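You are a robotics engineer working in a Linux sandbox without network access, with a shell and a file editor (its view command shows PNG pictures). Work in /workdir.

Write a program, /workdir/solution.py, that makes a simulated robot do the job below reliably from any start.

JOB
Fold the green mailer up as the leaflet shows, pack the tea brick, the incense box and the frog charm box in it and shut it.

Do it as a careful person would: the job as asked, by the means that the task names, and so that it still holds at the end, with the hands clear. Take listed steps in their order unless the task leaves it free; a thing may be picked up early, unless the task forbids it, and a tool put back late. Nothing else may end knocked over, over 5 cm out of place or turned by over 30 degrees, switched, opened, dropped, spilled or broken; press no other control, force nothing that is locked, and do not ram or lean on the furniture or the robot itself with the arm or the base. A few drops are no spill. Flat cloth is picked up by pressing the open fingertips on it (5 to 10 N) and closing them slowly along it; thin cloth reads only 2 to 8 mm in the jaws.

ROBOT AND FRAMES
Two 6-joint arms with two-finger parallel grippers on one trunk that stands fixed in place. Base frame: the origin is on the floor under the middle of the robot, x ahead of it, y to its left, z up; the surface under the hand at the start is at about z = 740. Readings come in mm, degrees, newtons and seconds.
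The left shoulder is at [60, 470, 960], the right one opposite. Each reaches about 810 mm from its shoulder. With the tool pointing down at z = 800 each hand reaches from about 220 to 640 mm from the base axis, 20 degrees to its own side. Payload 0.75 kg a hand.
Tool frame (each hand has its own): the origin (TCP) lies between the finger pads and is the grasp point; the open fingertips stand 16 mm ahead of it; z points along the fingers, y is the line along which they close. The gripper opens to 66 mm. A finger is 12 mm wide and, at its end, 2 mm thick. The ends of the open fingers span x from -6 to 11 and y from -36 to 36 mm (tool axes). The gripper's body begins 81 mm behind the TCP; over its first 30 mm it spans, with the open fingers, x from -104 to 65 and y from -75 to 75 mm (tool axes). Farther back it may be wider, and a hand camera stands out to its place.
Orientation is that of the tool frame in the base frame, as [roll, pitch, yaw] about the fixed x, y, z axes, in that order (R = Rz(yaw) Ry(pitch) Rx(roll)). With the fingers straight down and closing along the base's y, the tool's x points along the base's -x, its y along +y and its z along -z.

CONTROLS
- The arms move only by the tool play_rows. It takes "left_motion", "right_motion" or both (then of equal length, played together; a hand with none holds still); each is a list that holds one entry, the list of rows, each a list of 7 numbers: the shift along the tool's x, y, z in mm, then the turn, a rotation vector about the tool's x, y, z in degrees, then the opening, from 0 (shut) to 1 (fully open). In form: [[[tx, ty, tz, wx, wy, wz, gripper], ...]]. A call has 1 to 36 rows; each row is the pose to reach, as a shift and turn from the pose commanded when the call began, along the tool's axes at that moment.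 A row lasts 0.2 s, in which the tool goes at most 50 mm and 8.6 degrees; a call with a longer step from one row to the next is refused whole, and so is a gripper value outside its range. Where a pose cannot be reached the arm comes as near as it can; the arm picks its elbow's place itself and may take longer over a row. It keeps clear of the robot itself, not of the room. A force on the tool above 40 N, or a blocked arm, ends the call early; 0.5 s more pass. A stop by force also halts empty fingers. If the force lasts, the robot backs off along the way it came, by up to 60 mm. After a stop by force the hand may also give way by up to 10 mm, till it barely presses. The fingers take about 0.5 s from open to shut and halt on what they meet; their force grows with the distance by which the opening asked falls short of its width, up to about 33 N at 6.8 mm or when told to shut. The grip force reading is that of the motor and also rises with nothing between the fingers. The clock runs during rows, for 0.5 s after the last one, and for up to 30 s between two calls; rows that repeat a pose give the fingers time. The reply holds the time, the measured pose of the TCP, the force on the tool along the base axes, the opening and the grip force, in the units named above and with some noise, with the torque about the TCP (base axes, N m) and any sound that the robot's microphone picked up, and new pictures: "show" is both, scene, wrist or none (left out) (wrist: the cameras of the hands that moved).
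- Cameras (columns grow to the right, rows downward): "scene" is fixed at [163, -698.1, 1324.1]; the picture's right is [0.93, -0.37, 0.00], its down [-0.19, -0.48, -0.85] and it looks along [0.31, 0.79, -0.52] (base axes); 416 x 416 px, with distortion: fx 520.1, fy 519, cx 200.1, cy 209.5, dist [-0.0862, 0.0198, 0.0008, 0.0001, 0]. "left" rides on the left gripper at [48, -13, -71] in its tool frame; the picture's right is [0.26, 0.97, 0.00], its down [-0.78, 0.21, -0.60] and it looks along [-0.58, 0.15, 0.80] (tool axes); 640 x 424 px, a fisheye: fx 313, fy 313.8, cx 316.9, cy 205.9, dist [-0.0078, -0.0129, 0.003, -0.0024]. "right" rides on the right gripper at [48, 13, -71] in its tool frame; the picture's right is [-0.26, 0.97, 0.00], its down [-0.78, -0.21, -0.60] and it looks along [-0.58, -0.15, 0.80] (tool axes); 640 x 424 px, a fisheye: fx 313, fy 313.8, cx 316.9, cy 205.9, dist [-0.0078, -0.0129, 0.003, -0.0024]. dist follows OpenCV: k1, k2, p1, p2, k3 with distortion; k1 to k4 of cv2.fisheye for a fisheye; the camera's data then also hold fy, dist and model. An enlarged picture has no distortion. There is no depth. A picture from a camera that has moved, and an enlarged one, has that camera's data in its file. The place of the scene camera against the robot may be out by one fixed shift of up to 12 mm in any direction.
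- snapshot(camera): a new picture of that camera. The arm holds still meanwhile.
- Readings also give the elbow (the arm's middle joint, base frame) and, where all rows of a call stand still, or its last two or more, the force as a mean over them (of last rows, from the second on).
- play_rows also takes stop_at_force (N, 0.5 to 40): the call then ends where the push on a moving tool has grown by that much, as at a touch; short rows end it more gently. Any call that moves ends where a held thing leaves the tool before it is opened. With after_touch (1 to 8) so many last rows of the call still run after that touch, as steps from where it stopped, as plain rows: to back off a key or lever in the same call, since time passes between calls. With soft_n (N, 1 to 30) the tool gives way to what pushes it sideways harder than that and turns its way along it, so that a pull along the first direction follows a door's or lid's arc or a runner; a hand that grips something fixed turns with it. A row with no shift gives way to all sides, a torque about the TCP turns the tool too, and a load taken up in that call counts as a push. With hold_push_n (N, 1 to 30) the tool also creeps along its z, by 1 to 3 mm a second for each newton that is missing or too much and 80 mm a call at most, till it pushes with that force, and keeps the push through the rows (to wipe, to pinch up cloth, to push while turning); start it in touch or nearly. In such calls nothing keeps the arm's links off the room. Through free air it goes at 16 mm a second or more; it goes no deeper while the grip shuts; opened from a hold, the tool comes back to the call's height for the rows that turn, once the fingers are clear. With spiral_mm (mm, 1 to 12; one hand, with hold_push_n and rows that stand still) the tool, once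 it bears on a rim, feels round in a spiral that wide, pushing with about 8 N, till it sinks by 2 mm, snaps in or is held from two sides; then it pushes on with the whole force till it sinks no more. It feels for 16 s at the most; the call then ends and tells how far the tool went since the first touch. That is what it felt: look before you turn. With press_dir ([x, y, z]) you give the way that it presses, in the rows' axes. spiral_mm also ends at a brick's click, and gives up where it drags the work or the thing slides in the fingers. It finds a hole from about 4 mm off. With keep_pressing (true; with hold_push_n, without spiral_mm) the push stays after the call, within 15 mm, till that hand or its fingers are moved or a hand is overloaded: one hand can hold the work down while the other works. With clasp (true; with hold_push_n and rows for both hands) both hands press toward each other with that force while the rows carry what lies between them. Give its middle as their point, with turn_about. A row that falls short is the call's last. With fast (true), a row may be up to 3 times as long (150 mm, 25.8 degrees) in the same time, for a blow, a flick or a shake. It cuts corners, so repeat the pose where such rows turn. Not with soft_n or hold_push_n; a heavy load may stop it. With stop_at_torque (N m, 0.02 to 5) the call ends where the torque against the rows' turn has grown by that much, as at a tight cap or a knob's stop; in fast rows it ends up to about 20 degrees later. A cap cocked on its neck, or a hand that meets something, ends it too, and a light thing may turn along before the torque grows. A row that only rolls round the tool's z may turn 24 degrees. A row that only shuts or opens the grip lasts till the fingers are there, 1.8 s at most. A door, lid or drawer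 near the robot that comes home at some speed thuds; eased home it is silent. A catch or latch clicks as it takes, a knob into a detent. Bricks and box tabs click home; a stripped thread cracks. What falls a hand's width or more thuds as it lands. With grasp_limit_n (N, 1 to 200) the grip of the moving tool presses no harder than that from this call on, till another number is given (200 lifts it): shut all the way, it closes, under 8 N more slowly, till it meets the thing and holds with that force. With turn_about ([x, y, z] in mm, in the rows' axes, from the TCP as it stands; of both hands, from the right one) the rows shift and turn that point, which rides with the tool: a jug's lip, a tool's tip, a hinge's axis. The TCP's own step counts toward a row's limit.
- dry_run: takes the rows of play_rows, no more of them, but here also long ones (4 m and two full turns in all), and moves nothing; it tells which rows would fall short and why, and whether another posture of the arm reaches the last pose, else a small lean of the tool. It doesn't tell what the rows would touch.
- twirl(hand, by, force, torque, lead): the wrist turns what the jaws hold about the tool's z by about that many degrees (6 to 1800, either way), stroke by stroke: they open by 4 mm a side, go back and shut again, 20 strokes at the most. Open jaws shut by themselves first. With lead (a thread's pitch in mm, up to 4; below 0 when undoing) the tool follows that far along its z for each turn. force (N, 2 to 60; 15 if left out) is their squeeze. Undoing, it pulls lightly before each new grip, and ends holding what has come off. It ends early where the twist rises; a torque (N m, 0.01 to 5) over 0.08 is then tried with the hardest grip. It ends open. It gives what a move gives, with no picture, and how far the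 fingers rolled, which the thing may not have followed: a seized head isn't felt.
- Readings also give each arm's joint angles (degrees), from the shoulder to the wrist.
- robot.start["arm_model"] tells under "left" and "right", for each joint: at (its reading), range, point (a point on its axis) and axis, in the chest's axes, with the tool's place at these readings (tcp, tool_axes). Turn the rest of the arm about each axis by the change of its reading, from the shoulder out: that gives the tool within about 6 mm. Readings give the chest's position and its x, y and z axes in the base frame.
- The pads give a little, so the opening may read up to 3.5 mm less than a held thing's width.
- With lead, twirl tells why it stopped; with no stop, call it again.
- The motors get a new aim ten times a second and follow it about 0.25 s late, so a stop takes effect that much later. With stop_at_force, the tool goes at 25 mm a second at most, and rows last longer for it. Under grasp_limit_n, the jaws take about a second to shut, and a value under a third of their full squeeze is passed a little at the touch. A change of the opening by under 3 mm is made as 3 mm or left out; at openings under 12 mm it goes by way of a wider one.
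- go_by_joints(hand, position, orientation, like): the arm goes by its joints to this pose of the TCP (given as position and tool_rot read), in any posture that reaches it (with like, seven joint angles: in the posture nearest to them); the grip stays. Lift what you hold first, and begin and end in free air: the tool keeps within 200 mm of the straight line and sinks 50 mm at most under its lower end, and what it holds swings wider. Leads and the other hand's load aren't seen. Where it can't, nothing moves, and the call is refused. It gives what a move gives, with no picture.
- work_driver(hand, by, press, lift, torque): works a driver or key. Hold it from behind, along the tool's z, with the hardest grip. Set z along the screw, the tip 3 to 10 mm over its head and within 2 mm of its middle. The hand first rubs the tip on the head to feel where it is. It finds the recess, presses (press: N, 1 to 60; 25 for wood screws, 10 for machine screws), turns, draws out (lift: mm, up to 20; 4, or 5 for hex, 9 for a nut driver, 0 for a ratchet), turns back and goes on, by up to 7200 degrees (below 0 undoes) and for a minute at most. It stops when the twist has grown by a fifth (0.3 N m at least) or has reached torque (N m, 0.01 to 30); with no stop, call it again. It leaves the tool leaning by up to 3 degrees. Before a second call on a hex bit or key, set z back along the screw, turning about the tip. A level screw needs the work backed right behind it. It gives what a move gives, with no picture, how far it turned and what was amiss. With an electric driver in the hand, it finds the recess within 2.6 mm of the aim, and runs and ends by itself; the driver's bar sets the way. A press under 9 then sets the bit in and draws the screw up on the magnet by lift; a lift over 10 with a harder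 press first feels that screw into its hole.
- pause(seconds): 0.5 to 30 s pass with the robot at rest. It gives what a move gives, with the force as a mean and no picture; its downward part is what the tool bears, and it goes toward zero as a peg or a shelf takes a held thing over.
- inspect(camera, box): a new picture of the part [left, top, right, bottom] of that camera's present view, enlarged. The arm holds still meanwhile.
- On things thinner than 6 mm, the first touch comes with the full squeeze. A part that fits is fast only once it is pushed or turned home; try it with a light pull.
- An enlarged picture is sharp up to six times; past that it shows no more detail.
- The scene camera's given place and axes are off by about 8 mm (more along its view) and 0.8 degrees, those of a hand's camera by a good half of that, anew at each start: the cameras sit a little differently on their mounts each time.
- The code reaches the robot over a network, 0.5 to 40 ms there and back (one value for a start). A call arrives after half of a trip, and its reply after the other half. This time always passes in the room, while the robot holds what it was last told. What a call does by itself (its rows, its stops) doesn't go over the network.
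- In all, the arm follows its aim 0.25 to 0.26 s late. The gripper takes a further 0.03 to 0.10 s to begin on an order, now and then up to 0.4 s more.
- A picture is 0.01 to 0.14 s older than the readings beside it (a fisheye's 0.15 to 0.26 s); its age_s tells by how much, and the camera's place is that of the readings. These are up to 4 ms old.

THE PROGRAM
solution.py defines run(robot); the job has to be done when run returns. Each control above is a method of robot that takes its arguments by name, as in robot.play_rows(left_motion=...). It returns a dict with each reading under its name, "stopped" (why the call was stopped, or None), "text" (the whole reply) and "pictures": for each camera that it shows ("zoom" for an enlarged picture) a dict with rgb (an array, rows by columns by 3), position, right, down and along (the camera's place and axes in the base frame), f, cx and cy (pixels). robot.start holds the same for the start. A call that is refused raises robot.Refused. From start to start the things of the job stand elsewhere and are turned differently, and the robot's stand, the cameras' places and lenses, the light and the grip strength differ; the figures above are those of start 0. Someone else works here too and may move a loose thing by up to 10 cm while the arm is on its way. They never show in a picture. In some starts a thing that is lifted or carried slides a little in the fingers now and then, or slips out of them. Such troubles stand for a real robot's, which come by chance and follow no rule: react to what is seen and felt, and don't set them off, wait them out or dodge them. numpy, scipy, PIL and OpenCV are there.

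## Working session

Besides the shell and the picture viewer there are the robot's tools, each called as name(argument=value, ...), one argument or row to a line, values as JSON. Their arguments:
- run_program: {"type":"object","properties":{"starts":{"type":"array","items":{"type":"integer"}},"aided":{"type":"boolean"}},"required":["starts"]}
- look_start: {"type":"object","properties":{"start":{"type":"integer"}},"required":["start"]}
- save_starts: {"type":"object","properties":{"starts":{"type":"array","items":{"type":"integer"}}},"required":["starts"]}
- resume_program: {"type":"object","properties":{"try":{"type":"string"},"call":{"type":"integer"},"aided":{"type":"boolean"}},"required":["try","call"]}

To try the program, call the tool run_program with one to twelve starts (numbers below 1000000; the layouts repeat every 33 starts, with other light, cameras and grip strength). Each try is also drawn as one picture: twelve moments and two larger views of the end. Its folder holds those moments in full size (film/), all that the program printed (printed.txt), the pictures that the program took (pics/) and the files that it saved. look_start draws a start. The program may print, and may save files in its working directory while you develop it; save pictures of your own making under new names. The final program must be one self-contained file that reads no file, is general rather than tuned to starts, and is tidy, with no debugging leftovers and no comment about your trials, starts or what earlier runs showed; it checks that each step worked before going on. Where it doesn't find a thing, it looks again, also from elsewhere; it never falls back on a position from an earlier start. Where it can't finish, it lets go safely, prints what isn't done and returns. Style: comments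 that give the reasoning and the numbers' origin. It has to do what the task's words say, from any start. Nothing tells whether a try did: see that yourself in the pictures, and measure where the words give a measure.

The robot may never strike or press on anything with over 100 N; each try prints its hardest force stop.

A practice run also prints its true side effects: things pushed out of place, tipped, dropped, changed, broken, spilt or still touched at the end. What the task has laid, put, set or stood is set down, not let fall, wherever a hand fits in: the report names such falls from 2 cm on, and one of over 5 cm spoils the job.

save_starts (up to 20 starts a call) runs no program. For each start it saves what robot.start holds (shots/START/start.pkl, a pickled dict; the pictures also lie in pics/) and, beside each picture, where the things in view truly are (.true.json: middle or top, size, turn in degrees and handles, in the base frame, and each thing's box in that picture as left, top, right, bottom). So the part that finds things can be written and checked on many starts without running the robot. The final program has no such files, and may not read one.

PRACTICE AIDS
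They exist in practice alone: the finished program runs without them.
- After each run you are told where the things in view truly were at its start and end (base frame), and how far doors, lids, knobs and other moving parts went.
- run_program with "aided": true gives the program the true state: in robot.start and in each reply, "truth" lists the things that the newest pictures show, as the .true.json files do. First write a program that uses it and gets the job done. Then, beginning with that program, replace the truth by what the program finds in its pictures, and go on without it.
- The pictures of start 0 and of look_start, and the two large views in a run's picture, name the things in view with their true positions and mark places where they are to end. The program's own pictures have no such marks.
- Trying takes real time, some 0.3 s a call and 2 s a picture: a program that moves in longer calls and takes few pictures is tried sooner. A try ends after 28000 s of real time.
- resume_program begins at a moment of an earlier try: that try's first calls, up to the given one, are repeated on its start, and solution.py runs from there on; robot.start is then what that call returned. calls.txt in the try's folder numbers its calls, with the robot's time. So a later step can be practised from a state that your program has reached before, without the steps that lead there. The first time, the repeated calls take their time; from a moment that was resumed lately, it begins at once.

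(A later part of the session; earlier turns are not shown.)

```bash
cd /workdir; d=$(ls -d runs/* | tail -1); grep -v 'choose\|press \[' $d/trace.txt | cut -c1-170
```

```text
384 # roll 1 stage 0 0 m 400 1 -0 front=69 back=84 tuck=5 FE+=92 BE+=91 S+=32 FE-=93 BE-=90
395    front held at -44 207 223 miss 0.4 -0.7 -0.1 F 1 -1 -1 gap 63.8 | oF 0 1 13 | m 391.4 -1.6 -1.7 0.0 front=92 back=82 I+=31
401    stood at -15 92 77 miss 3.4 -8.4 19.4 F -3 3 13 gap 0.0 | oF -0 1 13 | m 391.4 -1.6 -1.7 0.0 S+=88 T+=-3
403    cracked at -15 87 77 miss 3.1 -13.1 14.3 F 6 7 16 gap 0.0 | oF -0 -11 12 | m 391.4 -1.6 -1.7 0.0 FE+=112 BE+=96 S+=91 T+=12 I+=34
405    ironed at -17 142 41 miss 1.4 -5.7 -1.9 F 4 10 6 gap 0.0 | oF 2 -11 12 | m 391.2 -1.6 -1.5 0.0 FE+=92 BE+=81 S+=29 T+=110 I+=10
407    eased at -27 161 99 miss -8.8 -13.6 -6.7 F 1 -12 -7 gap 0.0 | oF -1 4 18 | m 390.2 21.0 1.8 16.0 S+=20 T+=45 I+=59 S-=16
410    rolled at -10 78 47 miss -1.1 -1.6 1.6 F -1 -1 2 gap 25.2 | oF 2 1 11 | m 394.8 -3.4 -2.6 0.0 BE+=89 S+=89 T+=88 S-=3
411 ! ['stopped in row 20 (left hand): the held thing left the tool; the commanded pose is now the measured one']
415    over at 0 82 19 miss 2.4 -2.3 6.8 F -1 2 -0 gap 14.5 | oF 0 1 9 | m 395.2 -4.0 -2.6 0.0 FE+=90 T+=70 I+=109
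417 ! ['heard: click']
418    down at -5 83 7 miss -2.6 -2.0 -6.7 F 4 -8 10 gap 9.0 | oF 1 3 10 | m 394.2 -3.0 -2.0 0.0 back=88 T+=82 I+=98
431    12 at -0 83 73 miss -0.4 -0.4 2.9 F -2 4 10 gap 0.0 | oF 1 2 10 | m 393.1 -2.5 -1.3 0.0 I+=96
433    21 at -0 83 72 miss -0.2 -0.4 2.2 F 0 0 16 gap 0.0 | oF 1 2 9 | m 393.1 -2.5 -1.3 0.0 T+=94 I+=85
445 # rolled 1 stage 0 0 m 398 0 -1 
```

```bash
cd /workdir/src; python3 - <<'E'
s=open('g_fold.py').read()
a=s.index("            rise = through(self.on_inner_wall, (side - 5, top"); b=s.index("            iron = [(90, 3, 18, 0, 2, 70)")
s=s[:a]+"            rise = through(self.on_top_fold, (side - 5, top, 14, 26, 0, 0), (65, 3, 16, 26, 0, 0), (90, 3, 18, 0, 2, 70))\n"+s[b:]
open('g_fold.py','w').write(s)
E
./mk.sh t3.py; V=0 python3 dry.py t3.py | tail -3; ST="088_start25@382 088_start19@377 088_start5@471 088_start21@536" ./mk.sh t3.py 2>/dev/null
```

```text
TROUBLE Trouble('the left hand cannot make its stroke') ['trial:1898', 'roll_side:1308', 'sweep:822']
layout 22 FAIL cpu 0 sim 7 calls 2
```

resume_program(
  try="088_start25",
  call=382,
  aided=true,
)

```text
start 25: the program ran to its end; ended at 1083 s after 8 calls; force stops 0; side effects: none; picture: runs/094_start25/film.png
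truly, at the start (base frame, mm): green mailer middle [298.0, 32.0, 741.0], turned -69.0 degrees; tea brick middle [406.0, 322.0, 748.0], turned -40.0 degrees; green mailer inside top [302.0, 33.0, 743.0], turned -69.0 degrees; incense box middle [542.0, -233.0, 748.0], turned 124.0 degrees; frog charm box middle [325.0, -260.0, 748.0], turned 68.0 degrees; green mailer right wall top middle [355.0, -116.0, 741.0], turned to -0.0 degrees (shut 90.0, open 0.0); green mailer right inner wall middle [368.0, -150.0, 741.0], turned to -0.0 degrees (shut 90.0, open 0.0); green mailer right outer wall middle [342.0, -82.0, 741.0], turned to -0.0 degrees (shut 90.0, open 0.0); green mailer right front ear middle [260.0, -98.0, 741.0], turned to -0.0 degrees (shut 90.0, open 0.0); green mailer right back ear middle [414.0, -38.0, 741.0], turned to 0.0 degrees (shut 90.0, open 0.0); green mailer left outer wall middle [254.0, 145.0, 741.0], turned to -0.0 degrees (shut 90.0, open 0.0); green mailer left front ear middle [182.0, 102.0, 741.0], turned to -0.0 degrees (shut 90.0, open 0.0); green mailer front wall middle [220.0, 1.0, 741.0], turned to 0.0 degrees (shut 90.0, open 0.0); green mailer left wall top middle [240.0, 180.0, 741.0], turned to -0.0 degrees (shut 90.0, open 0.0); green mailer left back ear middle [336.0, 161.0, 741.0], turned to 0.0 degrees (shut 90.0, open 0.0); green mailer back wall middle [376.0, 62.0, 741.0], turned to -0.0 degrees (shut 90.0, open 0.0)
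truly, at the end (base frame, mm): green mailer middle [395.0, -1.0, 741.0], turned -91.0 degrees; tea brick middle [287.0, 328.0, 748.0], turned -90.0 degrees; green mailer inside top [399.0, -2.0, 743.0], turned -91.0 degrees; incense box middle [542.0, -233.0, 748.0], turned 124.0 degrees; frog charm box middle [481.0, -310.0, 748.0], turned -1.0 degrees; green mailer left inner wall middle [397.0, 164.0, 810.0], turned to 30.9 degrees (shut 90.0, open 0.0); green mailer right lid wing middle [454.0, -104.0, 856.0], turned to 1.4 degrees (shut 90.0, open 0.0); green mailer left lid wing middle [457.0, 99.0, 856.0], turned to 0.1 degrees (shut 90.0, open 0.0); green mailer left wall top middle [397.0, 147.0, 779.0], turned to 1.3 degrees (shut 90.0, open 0.0); green mailer left front ear middle [355.0, 83.0, 779.0], turned to 91.8 degrees (shut 90.0, open 0.0); green mailer right inner wall middle [393.0, -196.0, 742.0], turned to 0.1 degrees (shut 90.0, open 0.0); green mailer left outer wall middle [396.0, 116.0, 759.0], turned to 31.8 degrees (shut 90.0, open 0.0); green mailer right front ear middle [353.0, -85.0, 779.0], turned to 93.2 degrees (shut 90.0, open 0.0); green mailer right wall top middle [393.0, -160.0, 742.0], turned to -0.2 degrees (shut 90.0, open 0.0); green mailer tuck flap middle [460.0, -2.0, 935.0], turned to 5.4 degrees (shut 90.0, open 0.0); green mailer left back ear middle [428.0, 83.0, 776.0], turned to 90.7 degrees (shut 90.0, open 0.0)
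truly, parts that move: green mailer right wall top turns from 90 (shut) to 0 (open) degrees: -0 at the start, -0.2 to -0 on the way, -0.2 at the end; green mailer right inner wall turns from 90 (shut) to 0 (open) degrees: -0 at the start, -0 to 0.1 on the way, 0.1 at the end; green mailer right outer wall turns from 90 (shut) to 0 (open) degrees: -0 at the start, -0 to 0.5 on the way, 0.5 at the end; green mailer right front ear turns from 90 (shut) to 0 (open) degrees: -0 at the start, -0 to 93.2 on the way, 93.2 at the end; green mailer right back ear turns from 90 (shut) to 0 (open) degrees: 0 at the start, 0 to 89.8 on the way, 89.8 at the end; green mailer left outer wall turns from 90 (shut) to 0 (open) degrees: -0 at the start, -0 to 31.8 on the way, 31.8 at the end; green mailer left front ear turns from 90 (shut) to 0 (open) degrees: -0 at the start, -0 to 91.8 on the way, 91.8 at the end; green mailer front wall turns from 90 (shut) to 0 (open) degrees: 0 at the start, 0 to 69.2 on the way, 69.2 at the end
FAIL 390 Trouble('the left hand cannot make its stroke')
```

```bash
cd /workdir; d=$(ls -d runs/* | tail -1); grep -v 'choose\|press \[' $d/trace.txt | cut -c1-170
```

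```text
384 # roll 1 stage 0 0 m 400 1 -0 front=69 back=84 tuck=5 FE+=92 BE+=91 S+=32 FE-=93 BE-=90
390 TROUBLE Trouble('the left hand cannot make its stroke') ['trial:1899', 'roll_side:1308', 'sweep:822']
```

```bash
cd /workdir/src; cat dry.py | head -50; cat > ../tmp/reach.py <<'E'
exec(open('/workdir/dev/ds.py').read())
st=pickle.load(open('/workdir/shots/22/start.pkl','rb'))
class R: start=st; Refused=Exception
b=Job(R); b.mailer=Mailer(396,0,0); b.face(1)
for y,z in((195,100),(195,25),(150,30),(100,55)):
    print('y',y,'z',z)
    for look in (165,180,192,204,216):
        row=[]
        for lean in (-25,0,15,26,33,45):
            ps=b.own.postures(*b.to_base(Pose((-15,y,z),turn(-6*Y)@upright(look,0,lean))))
            row.append('|'.join('%3.0f(%4.0f,%4.0f,%4.0f)'%(b.own.ease(q),*q[3:]) for q in ps if q[4]>0) or ' '*19)
        print(' ',look,*row)
print(b.own.limits.T)
E
python3 ../tmp/reach.py
```

```text
# [L=layout] dry.py trial.py : runs a trial without the robot, printing margins per move
import pickle,glob,sys,time,os
open('/workdir/tmp/all%d.py'%os.getpid(),'w').write(src:=''.join(open(f).read() for f in sorted(glob.glob('/workdir/src/[a-s]_*.py'))+['/workdir/src/z_dev.py']+sys.argv[1:2]))
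os.rename('/workdir/tmp/all%d.py'%os.getpid(),'/workdir/tmp/all.py')
exec(compile(src,'/workdir/tmp/all.py','exec'))
LAY=pickle.load(open('/workdir/tmp/lay.pkl','rb')); V=int(os.environ.get('V',1))
class Fake:
    start=pickle.load(open('/workdir/shots/14/start.pkl','rb'))
    class Refused(Exception): pass
class Dry(Dev):
    def __init__(s,L):
        super().__init__(Fake); s.T={}; s.lay=LAY[L]; t=s.lay['green mailer']; s.mailer=Mailer(*t['centre'][:2],wrap(t['yaw']+90)); s.acc={}; s.rows=0
        if 'M' in os.environ: s.mailer=Mailer(*eval(os.environ['M']))
        for a in s.arms.values(): a.goal=a.q=a.sent=s.PARK.copy()
    def call(s,c,**k):
        for a in s.arms.values():
            a.q=a.goal.copy(); a.force=-a.push; a.gap=a.grip*66 or (s.want if k.get('grasp_limit_n')==8 or a.load else 55 if k.get('grasp_limit_n',9)<=3 else 2)
        s.locked|={s.side} if s.own.push[2]<-20 and s.aim(s.own).at[2]>65 and s.fold(('side',1))>85 else set(); s.t+=.5+.2*max([len(v[0]) for n,v in k.items() if n.endswith('motion')]+[0]); s.n+=1
        return {'stopped':None,'text':''}
    def photo(s,a): pass
    def by_joints(s,a,q): a.goal=a.q=a.sent=q.copy()
    def play(s,tr,**o):
        for a,rows in tr.items():
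            ot=s.arms[-a.sign]; O=hand_points(*ot.pose(ot.goal),ot.grip)
            for q,g,_ in rows:
                p,R=a.pose(q); P=hand_points(p,R,g)
                v=[a.ease(q),deck_distance(P),hand_distance(p,R,g,O) if len(tr)==1 else 60,P[-len(BODY_POINTS):,2].min()-TABLE,leaflet_distance(P),np.abs(P[P[:,2]<TABLE+45,1]).max(initial=0)*-1]
                s.acc[a.name]=np.minimum(s.acc.get(a.name,[999]*6),v)
        super().play(tr,**o)
    def say(s,*w):
        if V or w[0] in('TROUBLE',) or str(w[1:2])=="('aside',)": print(*[round(x,1) if isinstance(x,float) else x for x in w])
    def report_stage(s,what,stage,tried):
        if s.acc: s.say('      ease/deck/hand/table/leaf/low y',*[f"{h} {v.round().astype(int)}" for h,v in s.acc.items()]); s.acc={}
        s.say('#',what,s.side,stage,tried,'t',s.t)
    def peek(s,tag=''):
        if V>1: s.report_stage(tag,'','')
    def see_mailer(s,v): pass
    def see_items(s,v): pass
    def mark(s,n): pass
    def look_at(s,i,a): s.want=i.size[1]; s.things[i.name]=i.cloud()
    def drag(s,i): a=i.at; super().drag(i); print('drag',i.name,fm(i.at[:2]-a[:2]))
    def true_item(s,i):
        t=s.lay[i.name]; i.at,i.yaw=vec(*t['centre'][:2],TABLE),t['yaw']; s.things[i.name]=i.cloud()
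    def tie(s): pass
    def survey(s): pass
for L in eval(os.environ.get('L','22')+','):
    t=time.time(); b=Dry(L)
    try: trial(b); r='ok'
    except Trouble as e: b.report_trouble(e); r='FAIL'
    print('layout',L,r,'cpu %.0f'%(time.time()-t),'sim %.0f'%b.t,'calls',b.n,flush=True)
y 195 z 100
  165  53( -20,  78,-135)  41(  -5,  51,-149)  21(  14,  38,-169)  24(  36,  33, 166)  34(  53,  34, 148)  40(  76,  40, 122)
  180  53( -20,  78,-120)  51(  -5,  51,-134)  36(  14,  38,-154)                      26(  53,  34, 164)  40(  76,  40, 137)
  192  53( -20,  78,-108)  51(  -5,  51,-122)  38(  14,  38,-142)  24(  36,  33,-166)                      40(  76,  40, 149)
  204  52( -20,  78, -96)  52(  -5,  52,-110)  38(  14,  38,-130)  33(  36,  33,-154)  18(  52,  34,-172)  28(  75,  40, 162)
  216  52( -20,  78, -84)  52(  -5,  52, -98)  38(  14,  38,-118)  33(  36,  33,-142)  30(  52,  34,-160)  16(  75,  40, 174)
y 195 z 25
  165  45( -21,  69,-132)  40(  -6,  40,-147)                      24(  54,  24, 147)  28(  73,  28, 125)  39(  91,  39, 102)
  180  45( -21,  69,-117)  40(  -6,  40,-132)  26(  20,  26,-161)  24(  53,  24, 162)  27(  73,  27, 140)  39(  91,  39, 117)
  192  44( -21,  69,-105)  40(  -6,  40,-120)  26(  20,  26,-149)                      27(  73,  27, 153)  39(  91,  39, 129)
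  204  44( -21,  69, -93)  40(  -6,  40,-108)  26(  19,  26,-137)  17(  53,  24,-173)  25(  72,  27, 165)  39(  91,  39, 141)
  216  44( -21,  69, -81)  40(  -6,  40, -96)  26(  19,  26,-124)  24(  53,  24,-161)                      36(  91,  39, 154)
y 150 z 30
  165  40( -20,  75,-131)  45(  -6,  45,-143)  24(  15,  29,-166)  24(  47,  24, 160)  26(  69,  26, 135)  36(  93,  36, 107)
  180  39( -20,  75,-116)  45(  -6,  45,-128)  29(  15,  29,-151)                      26(  69,  26, 151)  36(  93,  36, 122)
  192  39( -20,  76,-104)  45(  -6,  45,-116)  29(  15,  29,-139)  17(  46,  24,-173)  26(  69,  26, 163)  36(  93,  36, 135)
  204  39( -20,  76, -92)  45(  -6,  45,-104)  29(  15,  29,-127)  24(  46,  24,-161)                      36(  93,  36, 147)
  216  39( -20,  76, -80)  45(  -6,  45, -92)  29(  15,  29,-115)  24(  46,  24,-148)  18(  68,  26,-172)  31(  93,  36, 159)
y 100 z 55
  165  34( -18,  87,-132)  50(  -6,  54,-140)  33(  10,  36,-157)                      26(  56,  26, 155)  32(  88,  32, 120)
  180  34( -18,  87,-117)  50(  -6,  54,-125)  36(  10,  36,-142)  23(  34,  27,-167)  20(  56,  26, 170)  32(  88,  32, 135)
  192  34( -18,  87,-105)  50(  -6,  54,-113)  36(  10,  36,-129)  27(  34,  27,-155)                      32(  88,  32, 148)
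  204  34( -18,  87, -93)  50(  -6,  54,-101)  36(  10,  36,-117)  27(  34,  27,-142)  25(  56,  26,-165)  30(  88,  32, 160)
  216  33( -18,  87, -81)  50(  -6,  54, -89)  36(  10,  36,-105)  27(  34,  27,-130)  26(  55,  26,-153)  18(  88,  32, 172)
[[-175. -104.    2. -175. -105. -175.]
 [ 175.   70.  178.  175.  126.  175.]]
```

```bash
cd /workdir/src; python3 - <<'E'
s=open('g_fold.py').read()
s=s.replace("""        return Pose(tip, turn(-6 * Y) @ upright(180, 0, lean), 0, -force""","""        axes = turn(-6 * Y) @ upright(180 + 1.3 * max(lean, 0), 0, lean)  # turned, or the wrist would meet its stop
        return Pose(tip, axes, 0, -force""")
s=s.replace("(1.5 + max(depth, 0) / 2)","(1.5 + depth / 2)")
open('g_fold.py','w').write(s)
E
./mk.sh t3.py; V=2 python3 dry.py t3.py | tail -22 | cut -c1-150; ST="088_start25@382 088_start19@377 088_start5@471 088_start21@536" ./mk.sh t3.py 2>/dev/null
```

```text
# stood 1   t 37.9
      ease/deck/hand/table/leaf/low y left [ 37  79  60 111 200   0] right [ 32  93  60  68 180   0]
# cracked 1   t 40.8
      ease/deck/hand/table/leaf/low y left [  35   73   60   86  188 -149] right [ 32  93  60  68 180   0]
# ironed 1   t 44.7
      ease/deck/hand/table/leaf/low y left [  41   73   60   86  188 -150] right [ 32  93  60  68 180   0]
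# eased 1   t 48.0
      ease/deck/hand/table/leaf/low y left [ 24  82  50  90 182 -98]
# rolled 1   t 57.2
      ease/deck/hand/table/leaf/low y left [  29   82   35   89  165 -107]
# over 1   t 61.9
      ease/deck/hand/table/leaf/low y left [  39   86   42   89  165 -102]
# down 1   t 66.1
      ease/deck/hand/table/leaf/low y left [  42   86   50   97  166 -102]
# down 1   t 69.9
      ease/deck/hand/table/leaf/low y left [  42   86   22   97  166 -118]
# 12 1   t 102.0
      ease/deck/hand/table/leaf/low y left [ 43  87  50 138 192   0]
# 21 1   t 103.5
      ease/deck/hand/table/leaf/low y left [ 43  87  50 138 192   0] right [ 16  93  50  68 176   0]
# rolled 1 0 0 t 128.6
layout 22 ok cpu 1 sim 129 calls 40
```

resume_program(
  try="088_start25",
  call=382,
  aided=true,
)

```text
start 25: the program ran to its end; ended at 1167 s after 44 calls; force stops 0; side effects: post box front is still touched; picture: runs/095_start25/film.png
truly, at the start (base frame, mm): green mailer middle [298.0, 32.0, 741.0], turned -69.0 degrees; tea brick middle [406.0, 322.0, 748.0], turned -40.0 degrees; green mailer inside top [302.0, 33.0, 743.0], turned -69.0 degrees; incense box middle [542.0, -233.0, 748.0], turned 124.0 degrees; frog charm box middle [325.0, -260.0, 748.0], turned 68.0 degrees; green mailer right wall top middle [355.0, -116.0, 741.0], turned to -0.0 degrees (shut 90.0, open 0.0); green mailer right inner wall middle [368.0, -150.0, 741.0], turned to -0.0 degrees (shut 90.0, open 0.0); green mailer right outer wall middle [342.0, -82.0, 741.0], turned to -0.0 degrees (shut 90.0, open 0.0); green mailer right front ear middle [260.0, -98.0, 741.0], turned to -0.0 degrees (shut 90.0, open 0.0); green mailer right back ear middle [414.0,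 -38.0, 741.0], turned to 0.0 degrees (shut 90.0, open 0.0); green mailer left outer wall middle [254.0, 145.0, 741.0], turned to -0.0 degrees (shut 90.0, open 0.0); green mailer left front ear middle [182.0, 102.0, 741.0], turned to -0.0 degrees (shut 90.0, open 0.0); green mailer front wall middle [220.0, 1.0, 741.0], turned to 0.0 degrees (shut 90.0, open 0.0); green mailer left wall top middle [240.0, 180.0, 741.0], turned to -0.0 degrees (shut 90.0, open 0.0); green mailer left back ear middle [336.0, 161.0, 741.0], turned to 0.0 degrees (shut 90.0, open 0.0); green mailer back wall middle [376.0, 62.0, 741.0], turned to -0.0 degrees (shut 90.0, open 0.0)
truly, at the end (base frame, mm): green mailer middle [392.0, -1.0, 742.0], turned -91.0 degrees; tea brick middle [287.0, 328.0, 748.0], turned -90.0 degrees; green mailer inside top [396.0, -1.0, 743.0], turned -91.0 degrees; incense box middle [542.0, -233.0, 748.0], turned 124.0 degrees; frog charm box middle [481.0, -310.0, 748.0], turned -1.0 degrees; green mailer front wall middle [342.0, 0.0, 775.0], turned to 91.4 degrees (shut 90.0, open 0.0); green mailer right front ear middle [362.0, -84.0, 773.0], turned to 93.1 degrees (shut 90.0, open 0.0); green mailer right back ear middle [422.0, -87.0, 776.0], turned to 89.7 degrees (shut 90.0, open 0.0); green mailer right outer wall middle [389.0, -123.0, 742.0], turned to 0.3 degrees (shut 90.0, open 0.0); green mailer back wall middle [447.0, -3.0, 775.0], turned to 82.3 degrees (shut 90.0, open 0.0); green mailer lid middle [457.0, -3.0, 857.0], turned to 0.9 degrees (shut 90.0, open 0.0); green mailer left front ear middle [366.0, 85.0, 773.0], turned to 89.4 degrees (shut 90.0, open 0.0); green mailer right lid wing middle [454.0, -104.0, 856.0], turned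 to 1.4 degrees (shut 90.0, open 0.0); green mailer right wall top middle [388.0, -160.0, 742.0], turned to -0.2 degrees (shut 90.0, open 0.0); green mailer left inner wall middle [394.0, 99.0, 813.0], turned to 66.6 degrees (shut 90.0, open 0.0); green mailer left back ear middle [427.0, 84.0, 776.0], turned to 87.5 degrees (shut 90.0, open 0.0)
truly, parts that move: green mailer right wall top turns from 90 (shut) to 0 (open) degrees: -0 at the start, -0.2 to -0 on the way, -0.2 at the end; green mailer right inner wall turns from 90 (shut) to 0 (open) degrees: -0 at the start, -0 to 0.1 on the way, 0.1 at the end; green mailer right outer wall turns from 90 (shut) to 0 (open) degrees: -0 at the start, -0 to 0.5 on the way, 0.3 at the end; green mailer right front ear turns from 90 (shut) to 0 (open) degrees: -0 at the start, -0 to 93.2 on the way, 93.1 at the end; green mailer right back ear turns from 90 (shut) to 0 (open) degrees: 0 at the start, 0 to 89.8 on the way, 89.7 at the end; green mailer left outer wall turns from 90 (shut) to 0 (open) degrees: -0 at the start, -0 to 91.2 on the way, 51.1 at the end; green mailer left front ear turns from 90 (shut) to 0 (open) degrees: -0 at the start, -0 to 117 on the way, 89.4 at the end; green mailer front wall turns from 90 (shut) to 0 (open) degrees: 0 at the start, 0 to 92 on the way, 91.4 at the end
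END 426 1166.8
```

```bash
cd /workdir; d=$(ls -d runs/* | tail -1); grep -v 'choose\|press \[' $d/trace.txt | cut -c1-170
```

```text
384 # roll 1 stage 0 0 m 400 1 -0 front=69 back=84 tuck=5 FE+=92 BE+=91 S+=32 FE-=93 BE-=90
395    front held at -44 207 223 miss 0.3 -0.8 -0.1 F 1 -0 -1 gap 63.8 | oF 1 0 12 | m 391.7 -1.4 -1.8 0.0 front=92 back=83 I+=31
400    stood at -17 99 59 miss 0.7 -0.5 1.6 F 1 -0 0 gap 0.0 | oF 0 1 12 | m 391.4 -1.4 -1.7 0.0 S+=88 T+=2
402    cracked at -19 96 64 miss -0.8 -4.1 0.3 F -1 17 6 gap 0.0 | oF 1 -12 14 | m 391.4 -1.4 -1.7 0.0 FE+=117 BE+=98 S+=91 T+=46
404    ironed at -31 127 36 miss -13.3 -20.5 -6.9 F 4 -5 5 gap 0.0 | oF 2 -8 10 | m 391.4 -0.6 -1.7 0.0 FE+=96 BE+=91 T+=34 I+=44
406    eased at -18 175 108 miss 0.4 0.1 2.0 F -1 1 -1 gap 0.0 | oF 2 5 10 | m 392.8 -1.0 -2.4 0.0 FE+=92 S+=50 T+=23 I+=31
409    rolled at -10 79 47 miss -1.0 -0.3 1.2 F -1 -2 2 gap 25.2 | oF 1 5 10 | m 392.6 -1.4 -2.3 0.0 BE+=89 S+=88 T+=70 I+=77
411    over at -1 82 16 miss 1.2 -2.7 3.8 F -0 -1 -0 gap 14.8 | oF 1 2 12 | m 393.0 -2.0 -2.6 0.0 FE+=90 S+=90 I+=105
414    down at -2 83 11 miss -0.1 -1.7 -2.7 F 5 -7 12 gap 8.7 | oF 1 3 11 | m 393.0 -2.4 -2.7 0.0 T+=68 I+=112
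417    down at -4 84 10 miss -1.8 -1.0 -4.0 F 0 -2 18 gap 8.4 | oF 1 2 10 | m 392.2 -1.6 -1.9 0.0 
426 # rolled 1 stage 0 0 m 396 1 -1 S+=51 T+=39 I+=67
```

```bash
cd /workdir/src; python3 - <<'E'
s=open('g_fold.py').read()
s=s.replace("iron = [(72, 68, 16, -25, 22, 8), (44, 98,","iron = [(57, 80, 16, -25, 20, 3), (44, 98,")
s=s.replace("""(90, 22, 17, -10, 19, 70), (90, 45, 16, -25, 20, 45), *iron]""","""(90, 22, 17, -10, 19, 70), (90, 45, 16, -22, 20, 62), (90, 40, 16, -22, 1, 62),
                    (62, 36, 16, -25, 0, 5), (61, 50, 16, -25, 14, 5), *iron]""")
s=s.replace("((iron[:9], 'cracked'), (iron[9:ks[-1] - 5], 'ironed')","((iron[:9], 'cracked'), (iron[9:23], 'eased'), (iron[23:ks[-1] - 5], 'ironed')")
open('g_fold.py','w').write(s)
E
./mk.sh t3.py; V=0 python3 dry.py t3.py | tail -2 | cut -c1-150; ST="088_start25@382 088_start19@377 088_start5@471 088_start21@536" ./mk.sh t3.py 2>/dev/null
```

```text
layout 22 ok cpu 1 sim 132 calls 41
```

resume_program(
  try="088_start25",
  call=382,
  aided=true,
)

```text
start 25: the program ran to its end; ended at 1174 s after 49 calls; force stops 0; side effects: post box front is still touched; picture: runs/096_start25/film.png
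truly, at the start (base frame, mm): green mailer middle [298.0, 32.0, 741.0], turned -69.0 degrees; tea brick middle [406.0, 322.0, 748.0], turned -40.0 degrees; green mailer inside top [302.0, 33.0, 743.0], turned -69.0 degrees; incense box middle [542.0, -233.0, 748.0], turned 124.0 degrees; frog charm box middle [325.0, -260.0, 748.0], turned 68.0 degrees; green mailer right wall top middle [355.0, -116.0, 741.0], turned to -0.0 degrees (shut 90.0, open 0.0); green mailer right inner wall middle [368.0, -150.0, 741.0], turned to -0.0 degrees (shut 90.0, open 0.0); green mailer right outer wall middle [342.0, -82.0, 741.0], turned to -0.0 degrees (shut 90.0, open 0.0); green mailer right front ear middle [260.0, -98.0, 741.0], turned to -0.0 degrees (shut 90.0, open 0.0); green mailer right back ear middle [414.0, -38.0, 741.0], turned to 0.0 degrees (shut 90.0, open 0.0); green mailer left outer wall middle [254.0, 145.0, 741.0], turned to -0.0 degrees (shut 90.0, open 0.0); green mailer left front ear middle [182.0, 102.0, 741.0], turned to -0.0 degrees (shut 90.0, open 0.0); green mailer front wall middle [220.0, 1.0, 741.0], turned to 0.0 degrees (shut 90.0, open 0.0); green mailer left wall top middle [240.0, 180.0, 741.0], turned to -0.0 degrees (shut 90.0, open 0.0); green mailer left back ear middle [336.0, 161.0, 741.0], turned to 0.0 degrees (shut 90.0, open 0.0); green mailer back wall middle [376.0, 62.0, 741.0], turned to -0.0 degrees (shut 90.0, open 0.0)
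truly, at the end (base frame, mm): green mailer middle [391.0, 0.0, 742.0], turned -90.0 degrees; tea brick middle [287.0, 328.0, 748.0], turned -90.0 degrees; green mailer inside top [395.0, 0.0, 743.0], turned -90.0 degrees; incense box middle [542.0, -233.0, 748.0], turned 124.0 degrees; frog charm box middle [481.0, -310.0, 748.0], turned -1.0 degrees; green mailer front wall middle [341.0, 0.0, 775.0], turned to 91.5 degrees (shut 90.0, open 0.0); green mailer right front ear middle [363.0, -84.0, 773.0], turned to 93.1 degrees (shut 90.0, open 0.0); green mailer right back ear middle [423.0, -85.0, 776.0], turned to 89.7 degrees (shut 90.0, open 0.0); green mailer right outer wall middle [390.0, -122.0, 742.0], turned to 0.3 degrees (shut 90.0, open 0.0); green mailer back wall middle [446.0, -1.0, 775.0], turned to 82.9 degrees (shut 90.0, open 0.0); green mailer lid middle [455.0, -1.0, 857.0], turned to 0.8 degrees (shut 90.0, open 0.0); green mailer left front ear middle [364.0, 85.0, 773.0], turned to 89.4 degrees (shut 90.0, open 0.0); green mailer right lid wing middle [454.0, -102.0, 856.0], turned to 1.4 degrees (shut 90.0, open 0.0); green mailer right wall top middle [390.0, -159.0, 742.0], turned to -0.2 degrees (shut 90.0, open 0.0); green mailer left inner wall middle [392.0, 99.0, 811.0], turned to 66.5 degrees (shut 90.0, open 0.0); green mailer left back ear middle [424.0, 85.0, 776.0], turned to 87.9 degrees (shut 90.0, open 0.0)
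truly, parts that move: green mailer right wall top turns from 90 (shut) to 0 (open) degrees: -0 at the start, -0.2 to -0 on the way, -0.2 at the end; green mailer right inner wall turns from 90 (shut) to 0 (open) degrees: -0 at the start, -0 to 0.1 on the way, 0.1 at the end; green mailer right outer wall turns from 90 (shut) to 0 (open) degrees: -0 at the start, -0 to 0.5 on the way, 0.3 at the end; green mailer right front ear turns from 90 (shut) to 0 (open) degrees: -0 at the start, -0 to 93.2 on the way, 93.1 at the end; green mailer right back ear turns from 90 (shut) to 0 (open) degrees: 0 at the start, 0 to 89.8 on the way, 89.7 at the end; green mailer left outer wall turns from 90 (shut) to 0 (open) degrees: -0 at the start, -0 to 91.3 on the way, 51 at the end; green mailer left front ear turns from 90 (shut) to 0 (open) degrees: -0 at the start, -0 to 124 on the way, 89.4 at the end; green mailer front wall turns from 90 (shut) to 0 (open) degrees: 0 at the start, 0 to 92.2 on the way, 91.5 at the end
END 431 1173.5
```

```bash
cd /workdir; d=$(ls -d runs/* | tail -1); grep -v 'choose\|press \[' $d/trace.txt | cut -c1-170
```

```text
384 # roll 1 stage 0 0 m 400 1 -0 front=69 back=84 tuck=5 FE+=92 BE+=91 S+=32 FE-=93 BE-=90
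395    front held at -44 207 223 miss 0.2 -0.8 -0.1 F 1 -0 -1 gap 63.8 | oF -0 1 11 | m 391.4 -1.4 -1.7 0.0 front=92 back=82 I+=31
400    stood at -17 99 59 miss 0.5 -0.5 1.8 F 1 0 0 gap 0.0 | oF -0 0 12 | m 391.4 -1.4 -1.7 0.0 S+=88 T+=2
402    cracked at -19 96 63 miss -1.1 -3.4 0.3 F 1 17 6 gap 0.0 | oF 1 -14 14 | m 391.4 -1.4 -1.7 0.0 FE+=124 BE+=98 S+=91 T+=46
404    eased at -17 134 60 miss 1.5 -1.4 3.0 F 3 -4 1 gap 0.0 | oF 1 2 11 | m 391.4 -1.4 -1.7 0.0 FE+=92 BE+=91 S+=66 T+=28 I+=41
406    ironed at -19 134 52 miss -0.9 -13.7 9.5 F 4 6 19 gap 0.0 | oF 0 -13 12 | m 391.4 -1.6 -1.7 0.0 S+=61 T+=79 I+=32
408    eased at -18 174 107 miss -0.4 -0.4 1.3 F -3 3 -2 gap 0.0 | oF -1 -0 10 | m 391.4 -1.6 -1.7 0.0 S+=49 T+=43
410 ! ['stopped in row 24 (left hand): the held thing left the tool; the commanded pose is now the measured one']
414    rolled at -11 80 45 miss -2.4 -0.0 -0.6 F -2 -1 -0 gap 26.7 | oF -1 4 11 | m 391.6 -1.0 -1.6 0.0 FE+=90 BE+=89 S+=88 T+=64 I+=84
416    over at 0 81 17 miss 2.1 -3.4 4.7 F 4 -5 1 gap 15.4 | oF -0 0 13 | m 392.6 -2.0 -2.2 0.0 S+=90 T+=71 I+=103
419    down at -4 84 7 miss -2.3 -1.1 -7.0 F 4 -7 9 gap 9.0 | oF -0 1 12 | m 391.8 -1.4 -1.3 0.0 T+=68 I+=112
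422    down at -6 85 6 miss -4.1 -0.3 -7.9 F 2 -5 19 gap 8.7 | oF 2 3 10 | m 391.2 -0.6 -0.7 0.0 
431 # rolled 1 stage 0 0 m 395 2 -0 S+=51 T+=43 I+=66
```

```bash
cd /workdir/src; python3 - <<'E'
s=open('g_fold.py').read()
s=s.replace("iron = [(57, 80, 16, -25, 20, 3), (44, 98, 16, -25, 22, 0), (44, 98, 16, -25, 22, 0), (46, 60, 16, -25, 0, 0)]",
"iron = [(55, 80, 16, -28, 20, -4), (42, 100, 16, -31, 22, -8), (42, 100, 16, -31, 22, -8), (46, 60, 16, -25, 0, 0)]")
open('g_fold.py','w').write(s)
E
./mk.sh t3.py; V=2 python3 dry.py t3.py | grep -B1 -E 'ironed|layout' | cut -c1-150; ST="088_start25@382 088_start19@377 088_start5@471 088_start21@536" ./mk.sh t3.py 2>/dev/null
```

```text
      ease/deck/hand/table/leaf/low y left [  37   73   60   74  184 -151] right [ 32  93  60  68 180   0]
# ironed 1   t 48.4
--
# rolled 1 0 0 t 132.3
layout 22 ok cpu 1 sim 132 calls 41
```

resume_program(
  try="088_start25",
  call=382,
  aided=true,
)

```text
start 25: the program ran to its end; ended at 1204 s after 62 calls; force stops 0; side effects: post box front is still touched; picture: runs/097_start25/film.png
truly, at the start (base frame, mm): green mailer middle [298.0, 32.0, 741.0], turned -69.0 degrees; tea brick middle [406.0, 322.0, 748.0], turned -40.0 degrees; green mailer inside top [302.0, 33.0, 743.0], turned -69.0 degrees; incense box middle [542.0, -233.0, 748.0], turned 124.0 degrees; frog charm box middle [325.0, -260.0, 748.0], turned 68.0 degrees; green mailer right wall top middle [355.0, -116.0, 741.0], turned to -0.0 degrees (shut 90.0, open 0.0); green mailer right inner wall middle [368.0, -150.0, 741.0], turned to -0.0 degrees (shut 90.0, open 0.0); green mailer right outer wall middle [342.0, -82.0, 741.0], turned to -0.0 degrees (shut 90.0,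 open 0.0); green mailer right front ear middle [260.0, -98.0, 741.0], turned to -0.0 degrees (shut 90.0, open 0.0); green mailer right back ear middle [414.0, -38.0, 741.0], turned to 0.0 degrees (shut 90.0, open 0.0); green mailer left outer wall middle [254.0, 145.0, 741.0], turned to -0.0 degrees (shut 90.0, open 0.0); green mailer left front ear middle [182.0, 102.0, 741.0], turned to -0.0 degrees (shut 90.0, open 0.0); green mailer front wall middle [220.0, 1.0, 741.0], turned to 0.0 degrees (shut 90.0, open 0.0); green mailer left wall top middle [240.0, 180.0, 741.0], turned to -0.0 degrees (shut 90.0, open 0.0); green mailer left back ear middle [336.0, 161.0, 741.0], turned to 0.0 degrees (shut 90.0, open 0.0); green mailer back wall middle [376.0, 62.0, 741.0], turned to -0.0 degrees (shut 90.0, open 0.0)
truly, at the end (base frame, mm): green mailer middle [392.0, -1.0, 741.0], turned -91.0 degrees; tea brick middle [287.0, 328.0, 748.0], turned -90.0 degrees; green mailer inside top [396.0, -1.0, 743.0], turned -91.0 degrees; incense box middle [542.0, -233.0, 748.0], turned 124.0 degrees; frog charm box middle [481.0, -310.0, 748.0], turned -1.0 degrees; green mailer front wall middle [342.0, 0.0, 775.0], turned to 91.6 degrees (shut 90.0, open 0.0); green mailer right front ear middle [363.0, -84.0, 773.0], turned to 93.1 degrees (shut 90.0, open 0.0); green mailer right back ear middle [423.0, -86.0, 776.0], turned to 89.7 degrees (shut 90.0, open 0.0); green mailer right outer wall middle [390.0, -123.0, 742.0], turned to 0.2 degrees (shut 90.0, open 0.0); green mailer back wall middle [446.0, -1.0, 775.0], turned to 83.2 degrees (shut 90.0, open 0.0); green mailer lid middle [455.0, -2.0, 857.0], turned to 0.8 degrees (shut 90.0, open 0.0); green mailer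 left front ear middle [365.0, 85.0, 773.0], turned to 89.4 degrees (shut 90.0, open 0.0); green mailer right lid wing middle [453.0, -103.0, 856.0], turned to 1.4 degrees (shut 90.0, open 0.0); green mailer right wall top middle [390.0, -160.0, 742.0], turned to -0.2 degrees (shut 90.0, open 0.0); green mailer left inner wall middle [393.0, 97.0, 809.0], turned to 63.2 degrees (shut 90.0, open 0.0); green mailer left back ear middle [425.0, 85.0, 776.0], turned to 86.6 degrees (shut 90.0, open 0.0)
truly, parts that move: green mailer right wall top turns from 90 (shut) to 0 (open) degrees: -0 at the start, -0.2 to -0 on the way, -0.2 at the end; green mailer right inner wall turns from 90 (shut) to 0 (open) degrees: -0 at the start, -0 to 0.1 on the way, 0.1 at the end; green mailer right outer wall turns from 90 (shut) to 0 (open) degrees: -0 at the start, -0 to 0.5 on the way, 0.2 at the end; green mailer right front ear turns from 90 (shut) to 0 (open) degrees: -0 at the start, -0 to 93.2 on the way, 93.1 at the end; green mailer right back ear turns from 90 (shut) to 0 (open) degrees: 0 at the start, 0 to 89.8 on the way, 89.7 at the end; green mailer left outer wall turns from 90 (shut) to 0 (open) degrees: -0 at the start, -0 to 91.3 on the way, 89.5 at the end; green mailer left front ear turns from 90 (shut) to 0 (open) degrees: -0 at the start, -0 to 121.7 on the way, 89.4 at the end; green mailer front wall turns from 90 (shut) to 0 (open) degrees: 0 at the start, 0 to 92.8 on the way, 91.6 at the end
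END 444 1204.1
```

```bash
cd /workdir; d=$(ls -d runs/* | tail -1); grep -v 'choose\|press \[' $d/trace.txt | cut -c1-170
```

```text
384 # roll 1 stage 0 0 m 400 1 -0 front=69 back=84 tuck=5 FE+=92 BE+=91 S+=32 FE-=93 BE-=90
395    front held at -44 207 223 miss 0.2 -0.8 -0.1 F 1 -0 -1 gap 63.8 | oF 0 1 11 | m 391.4 -1.4 -1.7 0.0 front=92 back=82 I+=31
400    stood at -18 100 59 miss 0.2 0.4 1.8 F -2 5 -1 gap 0.0 | oF -1 -0 12 | m 391.4 -1.4 -1.7 0.0 S+=88 T+=2
402    cracked at -19 95 64 miss -1.3 -4.0 1.0 F 1 18 6 gap 0.0 | oF -0 -15 14 | m 391.4 -1.4 -1.7 0.0 FE+=122 BE+=98 S+=91 T+=46
404    eased at -16 134 60 miss 2.0 -1.2 3.3 F 2 -3 0 gap 0.0 | oF 0 0 14 | m 391.4 -1.4 -1.7 0.0 FE+=92 BE+=91 S+=66 T+=28 I+=42
406    ironed at -19 150 42 miss -1.0 -0.0 -0.7 F -1 17 15 gap 0.0 | oF -1 -11 12 | m 391.2 -1.6 -1.9 0.0 BE+=85 S+=44 T+=103 I+=11
408    eased at -18 174 107 miss -0.3 -0.4 1.1 F -1 2 -1 gap 0.0 | oF 1 -0 14 | m 391.2 -1.6 -1.9 0.0 S+=46 T+=56 I+=26
410 ! ['stopped in row 25 (left hand): the held thing left the tool; the commanded pose is now the measured one']
414    rolled at -8 80 48 miss 0.8 0.2 2.4 F -2 -0 1 gap 25.2 | oF -2 -1 13 | m 392.8 -2.6 -1.9 0.0 FE+=89 BE+=89 S+=88 T+=67 I+=83
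416    over at -0 82 16 miss 1.7 -2.9 3.3 F 2 -1 -1 gap 15.1 | oF -2 -2 13 | m 393.4 -3.2 -2.2 0.0 S+=90 T+=70 I+=107
419    down at -2 83 12 miss -0.0 -2.4 -2.3 F 5 -8 12 gap 8.7 | oF -1 -1 12 | m 393.2 -3.0 -2.0 0.0 I+=111
422    down at -4 84 11 miss -1.7 -1.2 -3.4 F 1 -3 18 gap 8.4 | oF -0 -0 11 | m 392.2 -2.0 -1.2 0.0 
435    12 at 1 82 74 miss 0.9 -0.9 4.3 F 1 1 10 gap 0.0 | oF -0 0 12 | m 391.9 -0.9 -0.8 0.0 T+=71 I+=104
437    21 at 1 82 74 miss 1.0 -0.9 4.4 F 1 -1 21 gap 0.0 | oF -1 2 12 | m 391.9 -0.9 -0.8 0.0 
439    27 at 1 82 74 miss 1.1 -0.8 4.4 F 2 -1 27 gap 0.0 | oF 0 1 11 | m 391.9 -0.9 -0.8 0.0 
444 # rolled 1 stage 0 0 m 397 2 -0 BE+=87 I+=63
```

```bash
cd /workdir; for d in runs/08[178]_* runs/090* runs/093*; do python3 - $d <<'E'
import sys,re
d=sys.argv[1]; back=None; out=[]; click=False
for l in open(d+'/trace.txt'):
    m=re.search(r'back=(\d+)',l)
    if ' stood at' in l and not out: out=[f'back {back}']
    if m: back=m[1]
    if out and 'click' in l: out.append('CLICK')
    if out and re.search(r' (rolled|over|down) at',l): out.append(l.split()[1]+' '+' '.join(re.findall(r'(?:back|BE.|T.|I.)=\d+',l))+' g'+re.search(r'gap (\S+)',l)[1]+';')
    if out and (' down at' in l): break
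if out: print(d[5:],*out)
E
done
```

```text
081_start0 back 73 over T+=50 I+=121 g15.0; down I+=119 g8.5;
081_start1 back 74 over T+=50 I+=122 g14.1; down T+=58 g8.3;
081_start17 back 71 over T+=46 I+=123 g16.2; down T+=61 I+=119 g8.4;
081_start23 back 73 over BE+=90 T+=50 I+=120 g17.3; down T+=60 g8.7;
081_start26 back 72 over T+=50 I+=121 g16.1; down T+=60 I+=119 g8.4;
081_start3 back 86 over back=84 T+=62 I+=110 g15.0; down T+=65 I+=115 g8.7;
081_start7 back 72 over T+=45 I+=123 g16.6; down T+=60 I+=119 g8.6;
087_start10 back 84 over BE+=89 T+=70 I+=107 g14.8; CLICK down back=88 T+=81 I+=99 g9.0;
087_start12 back 85 over BE+=90 T+=64 I+=112 g15.4; down I+=117 g8.8;
087_start14 back 85 over BE+=90 T+=70 I+=108 g14.5; CLICK down back=88 T+=81 I+=99 g9.2;
087_start19 back 85 over T+=47 I+=125 g15.8; down T+=61 I+=119 g8.9;
087_start2 back 84 over BE+=89 T+=70 I+=107 g14.8; CLICK down back=88 T+=82 I+=99 g8.9;
087_start21 back 85 over T+=70 I+=109 g14.5; CLICK down back=88 T+=81 I+=99 g9.2;
087_start25 back 83 over T+=52 I+=122 g14.8; down T+=61 I+=119 g9.0;
087_start28 back 85 over T+=70 I+=107 g15.6; down T+=78 I+=102 g8.8;
087_start31 back 85 over BE+=90 T+=70 I+=109 g15.0; down T+=79 I+=101 g8.8;
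087_start4 back 84 over  g14.4; down  g2.3;
087_start5 back 85 over T+=70 I+=106 g15.8; down T+=68 I+=112 g9.0;
088_start12 back 84 rolled BE+=89 T+=79 I+=71 g21.1; over T+=70 I+=108 g13.0; down I+=112 g9.0;
088_start19 back 84 rolled BE+=89 T+=72 I+=83 g20.9; over T+=70 I+=105 g14.9; down T+=68 I+=112 g8.9;
088_start21 back 85 rolled BE+=89 T+=97 I+=51 g21.8; over T+=71 I+=104 g15.6; CLICK down back=88 T+=81 I+=99 g9.2;
088_start25 back 82 rolled BE+=89 T+=59 I+=98 g22.0; over T+=56 I+=120 g14.8; down T+=61 I+=119 g8.7;
088_start31 back 85 rolled BE+=89 T+=94 I+=57 g23.5; over T+=69 I+=107 g13.6; CLICK down back=88 T+=82 I+=98 g9.2;
088_start5 back 85 rolled BE+=89 T+=78 I+=75 g22.9; over T+=70 I+=106 g14.4; down T+=72 I+=108 g8.7;
088_start8 back 84 rolled BE+=89 T+=93 I+=61 g23.1; over T+=70 I+=108 g12.8; CLICK down back=88 T+=81 I+=99 g9.0;
090_start19 back 84 rolled BE+=89 T+=88 I+=68 g21.8; over T+=69 I+=109 g14.6; CLICK down back=88 T+=81 I+=99 g8.9;
093_start25 back 82 rolled BE+=89 T+=88 g25.2; over T+=70 I+=109 g14.5; CLICK down back=88 T+=82 I+=98 g9.0;
```

```bash
cd /workdir; cat > tmp/q.py <<'E'
exec(open('/workdir/dev/ds.py').read())
ims=[]
for d,ns in(('097_start25',(408,414,419)),('093_start25',(407,410,418))):
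    L={e['n']:e for e in pickle.load(open(f'runs/{d}/log.pkl','rb'))}
    for n in ns:
        e=L[n]; print(d,n,[(short(TRUE[k]),t['now']) for t in e['truth'] for k in[t['name'].replace('green mailer ','')] if k in TRUE])
        ims.append(label(np.uint8(255*(e['pictures']['zoom']['rgb']/255)**.6),f'{d[:3]} {n}'))
sheet(ims,3,440)
E
python3 tmp/q.py
```

```text
097_start25 408 [('front', 92.8), ('FE-', 93.2), ('I+', 25.8), ('T+', 55.9), ('BE-', 89.7), ('W+', 0.1), ('S-', 0.5), ('S+', 45.8), ('back', 82.3), ('FE+', 91.9), ('BE+', 86.0)]
097_start25 414 [('T+', 67.2), ('S+', 87.8), ('I+', 82.6), ('FE+', 89.4), ('front', 91.1), ('BE+', 89.0), ('FE-', 93.1), ('W+', 0.1), ('BE-', 89.7), ('S-', 0.3), ('back', 83.4)]
097_start25 419 [('S+', 90.0), ('I+', 111.2), ('FE+', 89.5), ('BE+', 89.5), ('T+', 68.8), ('front', 91.3), ('FE-', 93.1), ('BE-', 89.7), ('back', 83.3), ('S-', 0.3), ('W+', 0.1)]
093_start25 407 [('T+', 45.2), ('I+', 59.0), ('front', 92.4), ('S+', 19.8), ('FE-', 93.0), ('FE+', 91.9), ('BE+', 81.5), ('BE-', 89.6), ('S-', 16.2), ('back', 82.4), ('W+', 0.1)]
093_start25 410 [('T+', 88.0), ('FE+', 91.9), ('S+', 89.1), ('I+', 58.9), ('front', 91.0), ('FE-', 93.0), ('BE+', 89.2), ('BE-', 89.6), ('W+', 0.1), ('S-', 2.7), ('back', 82.2)]
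093_start25 418 [('S+', 89.7), ('FE+', 89.5), ('I+', 97.8), ('BE+', 89.4), ('T+', 82.5), ('front', 91.0), ('FE-', 93.0), ('BE-', 89.6), ('back', 87.7), ('S-', 2.6), ('W+', 0.1)]
```

View /workdir/tmp/s.png

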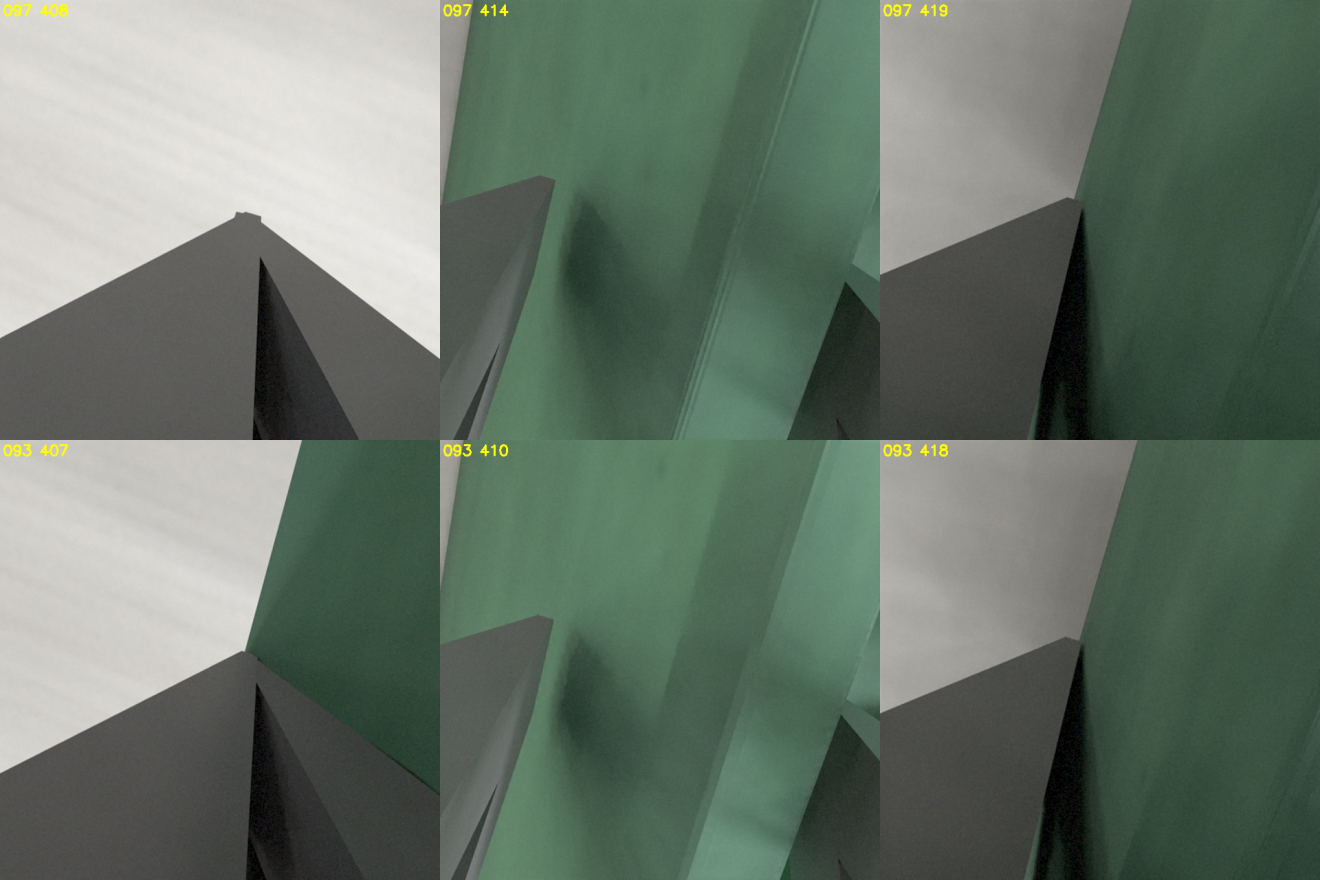

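```bash
cd /workdir/src; cp g_fold.py ../tmp/g_fold_keep.py; python3 - <<'E'
s=open('g_fold.py').read()
s=s.replace("""        self.go(arm, *over[2:], speed=6)
        self.peek('rolled')
""","""        for k in range(2, len(over), 2):
            self.go(arm, *over[k:k + 2], speed=6)
            self.peek('rolled')
        for k in range(0, len(down), 3):
            self.go(arm, *down[k:k + 3], speed=4)
            self.peek('rolled')
        down = down[-1:]
""")
open('g_fold.py','w').write(s)
s=open('z_dev.py').read()
s=s.replace("abs(v-seen.get(k,0))>1.5}","abs(v-seen.get(k,0))>.9}")
open('z_dev.py','w').write(s)
E
ST="088_start25@382" ./mk.sh t3.py 2>/dev/null; cp ../tmp/g_fold_keep.py g_fold.py
```

```text
(no output)
```

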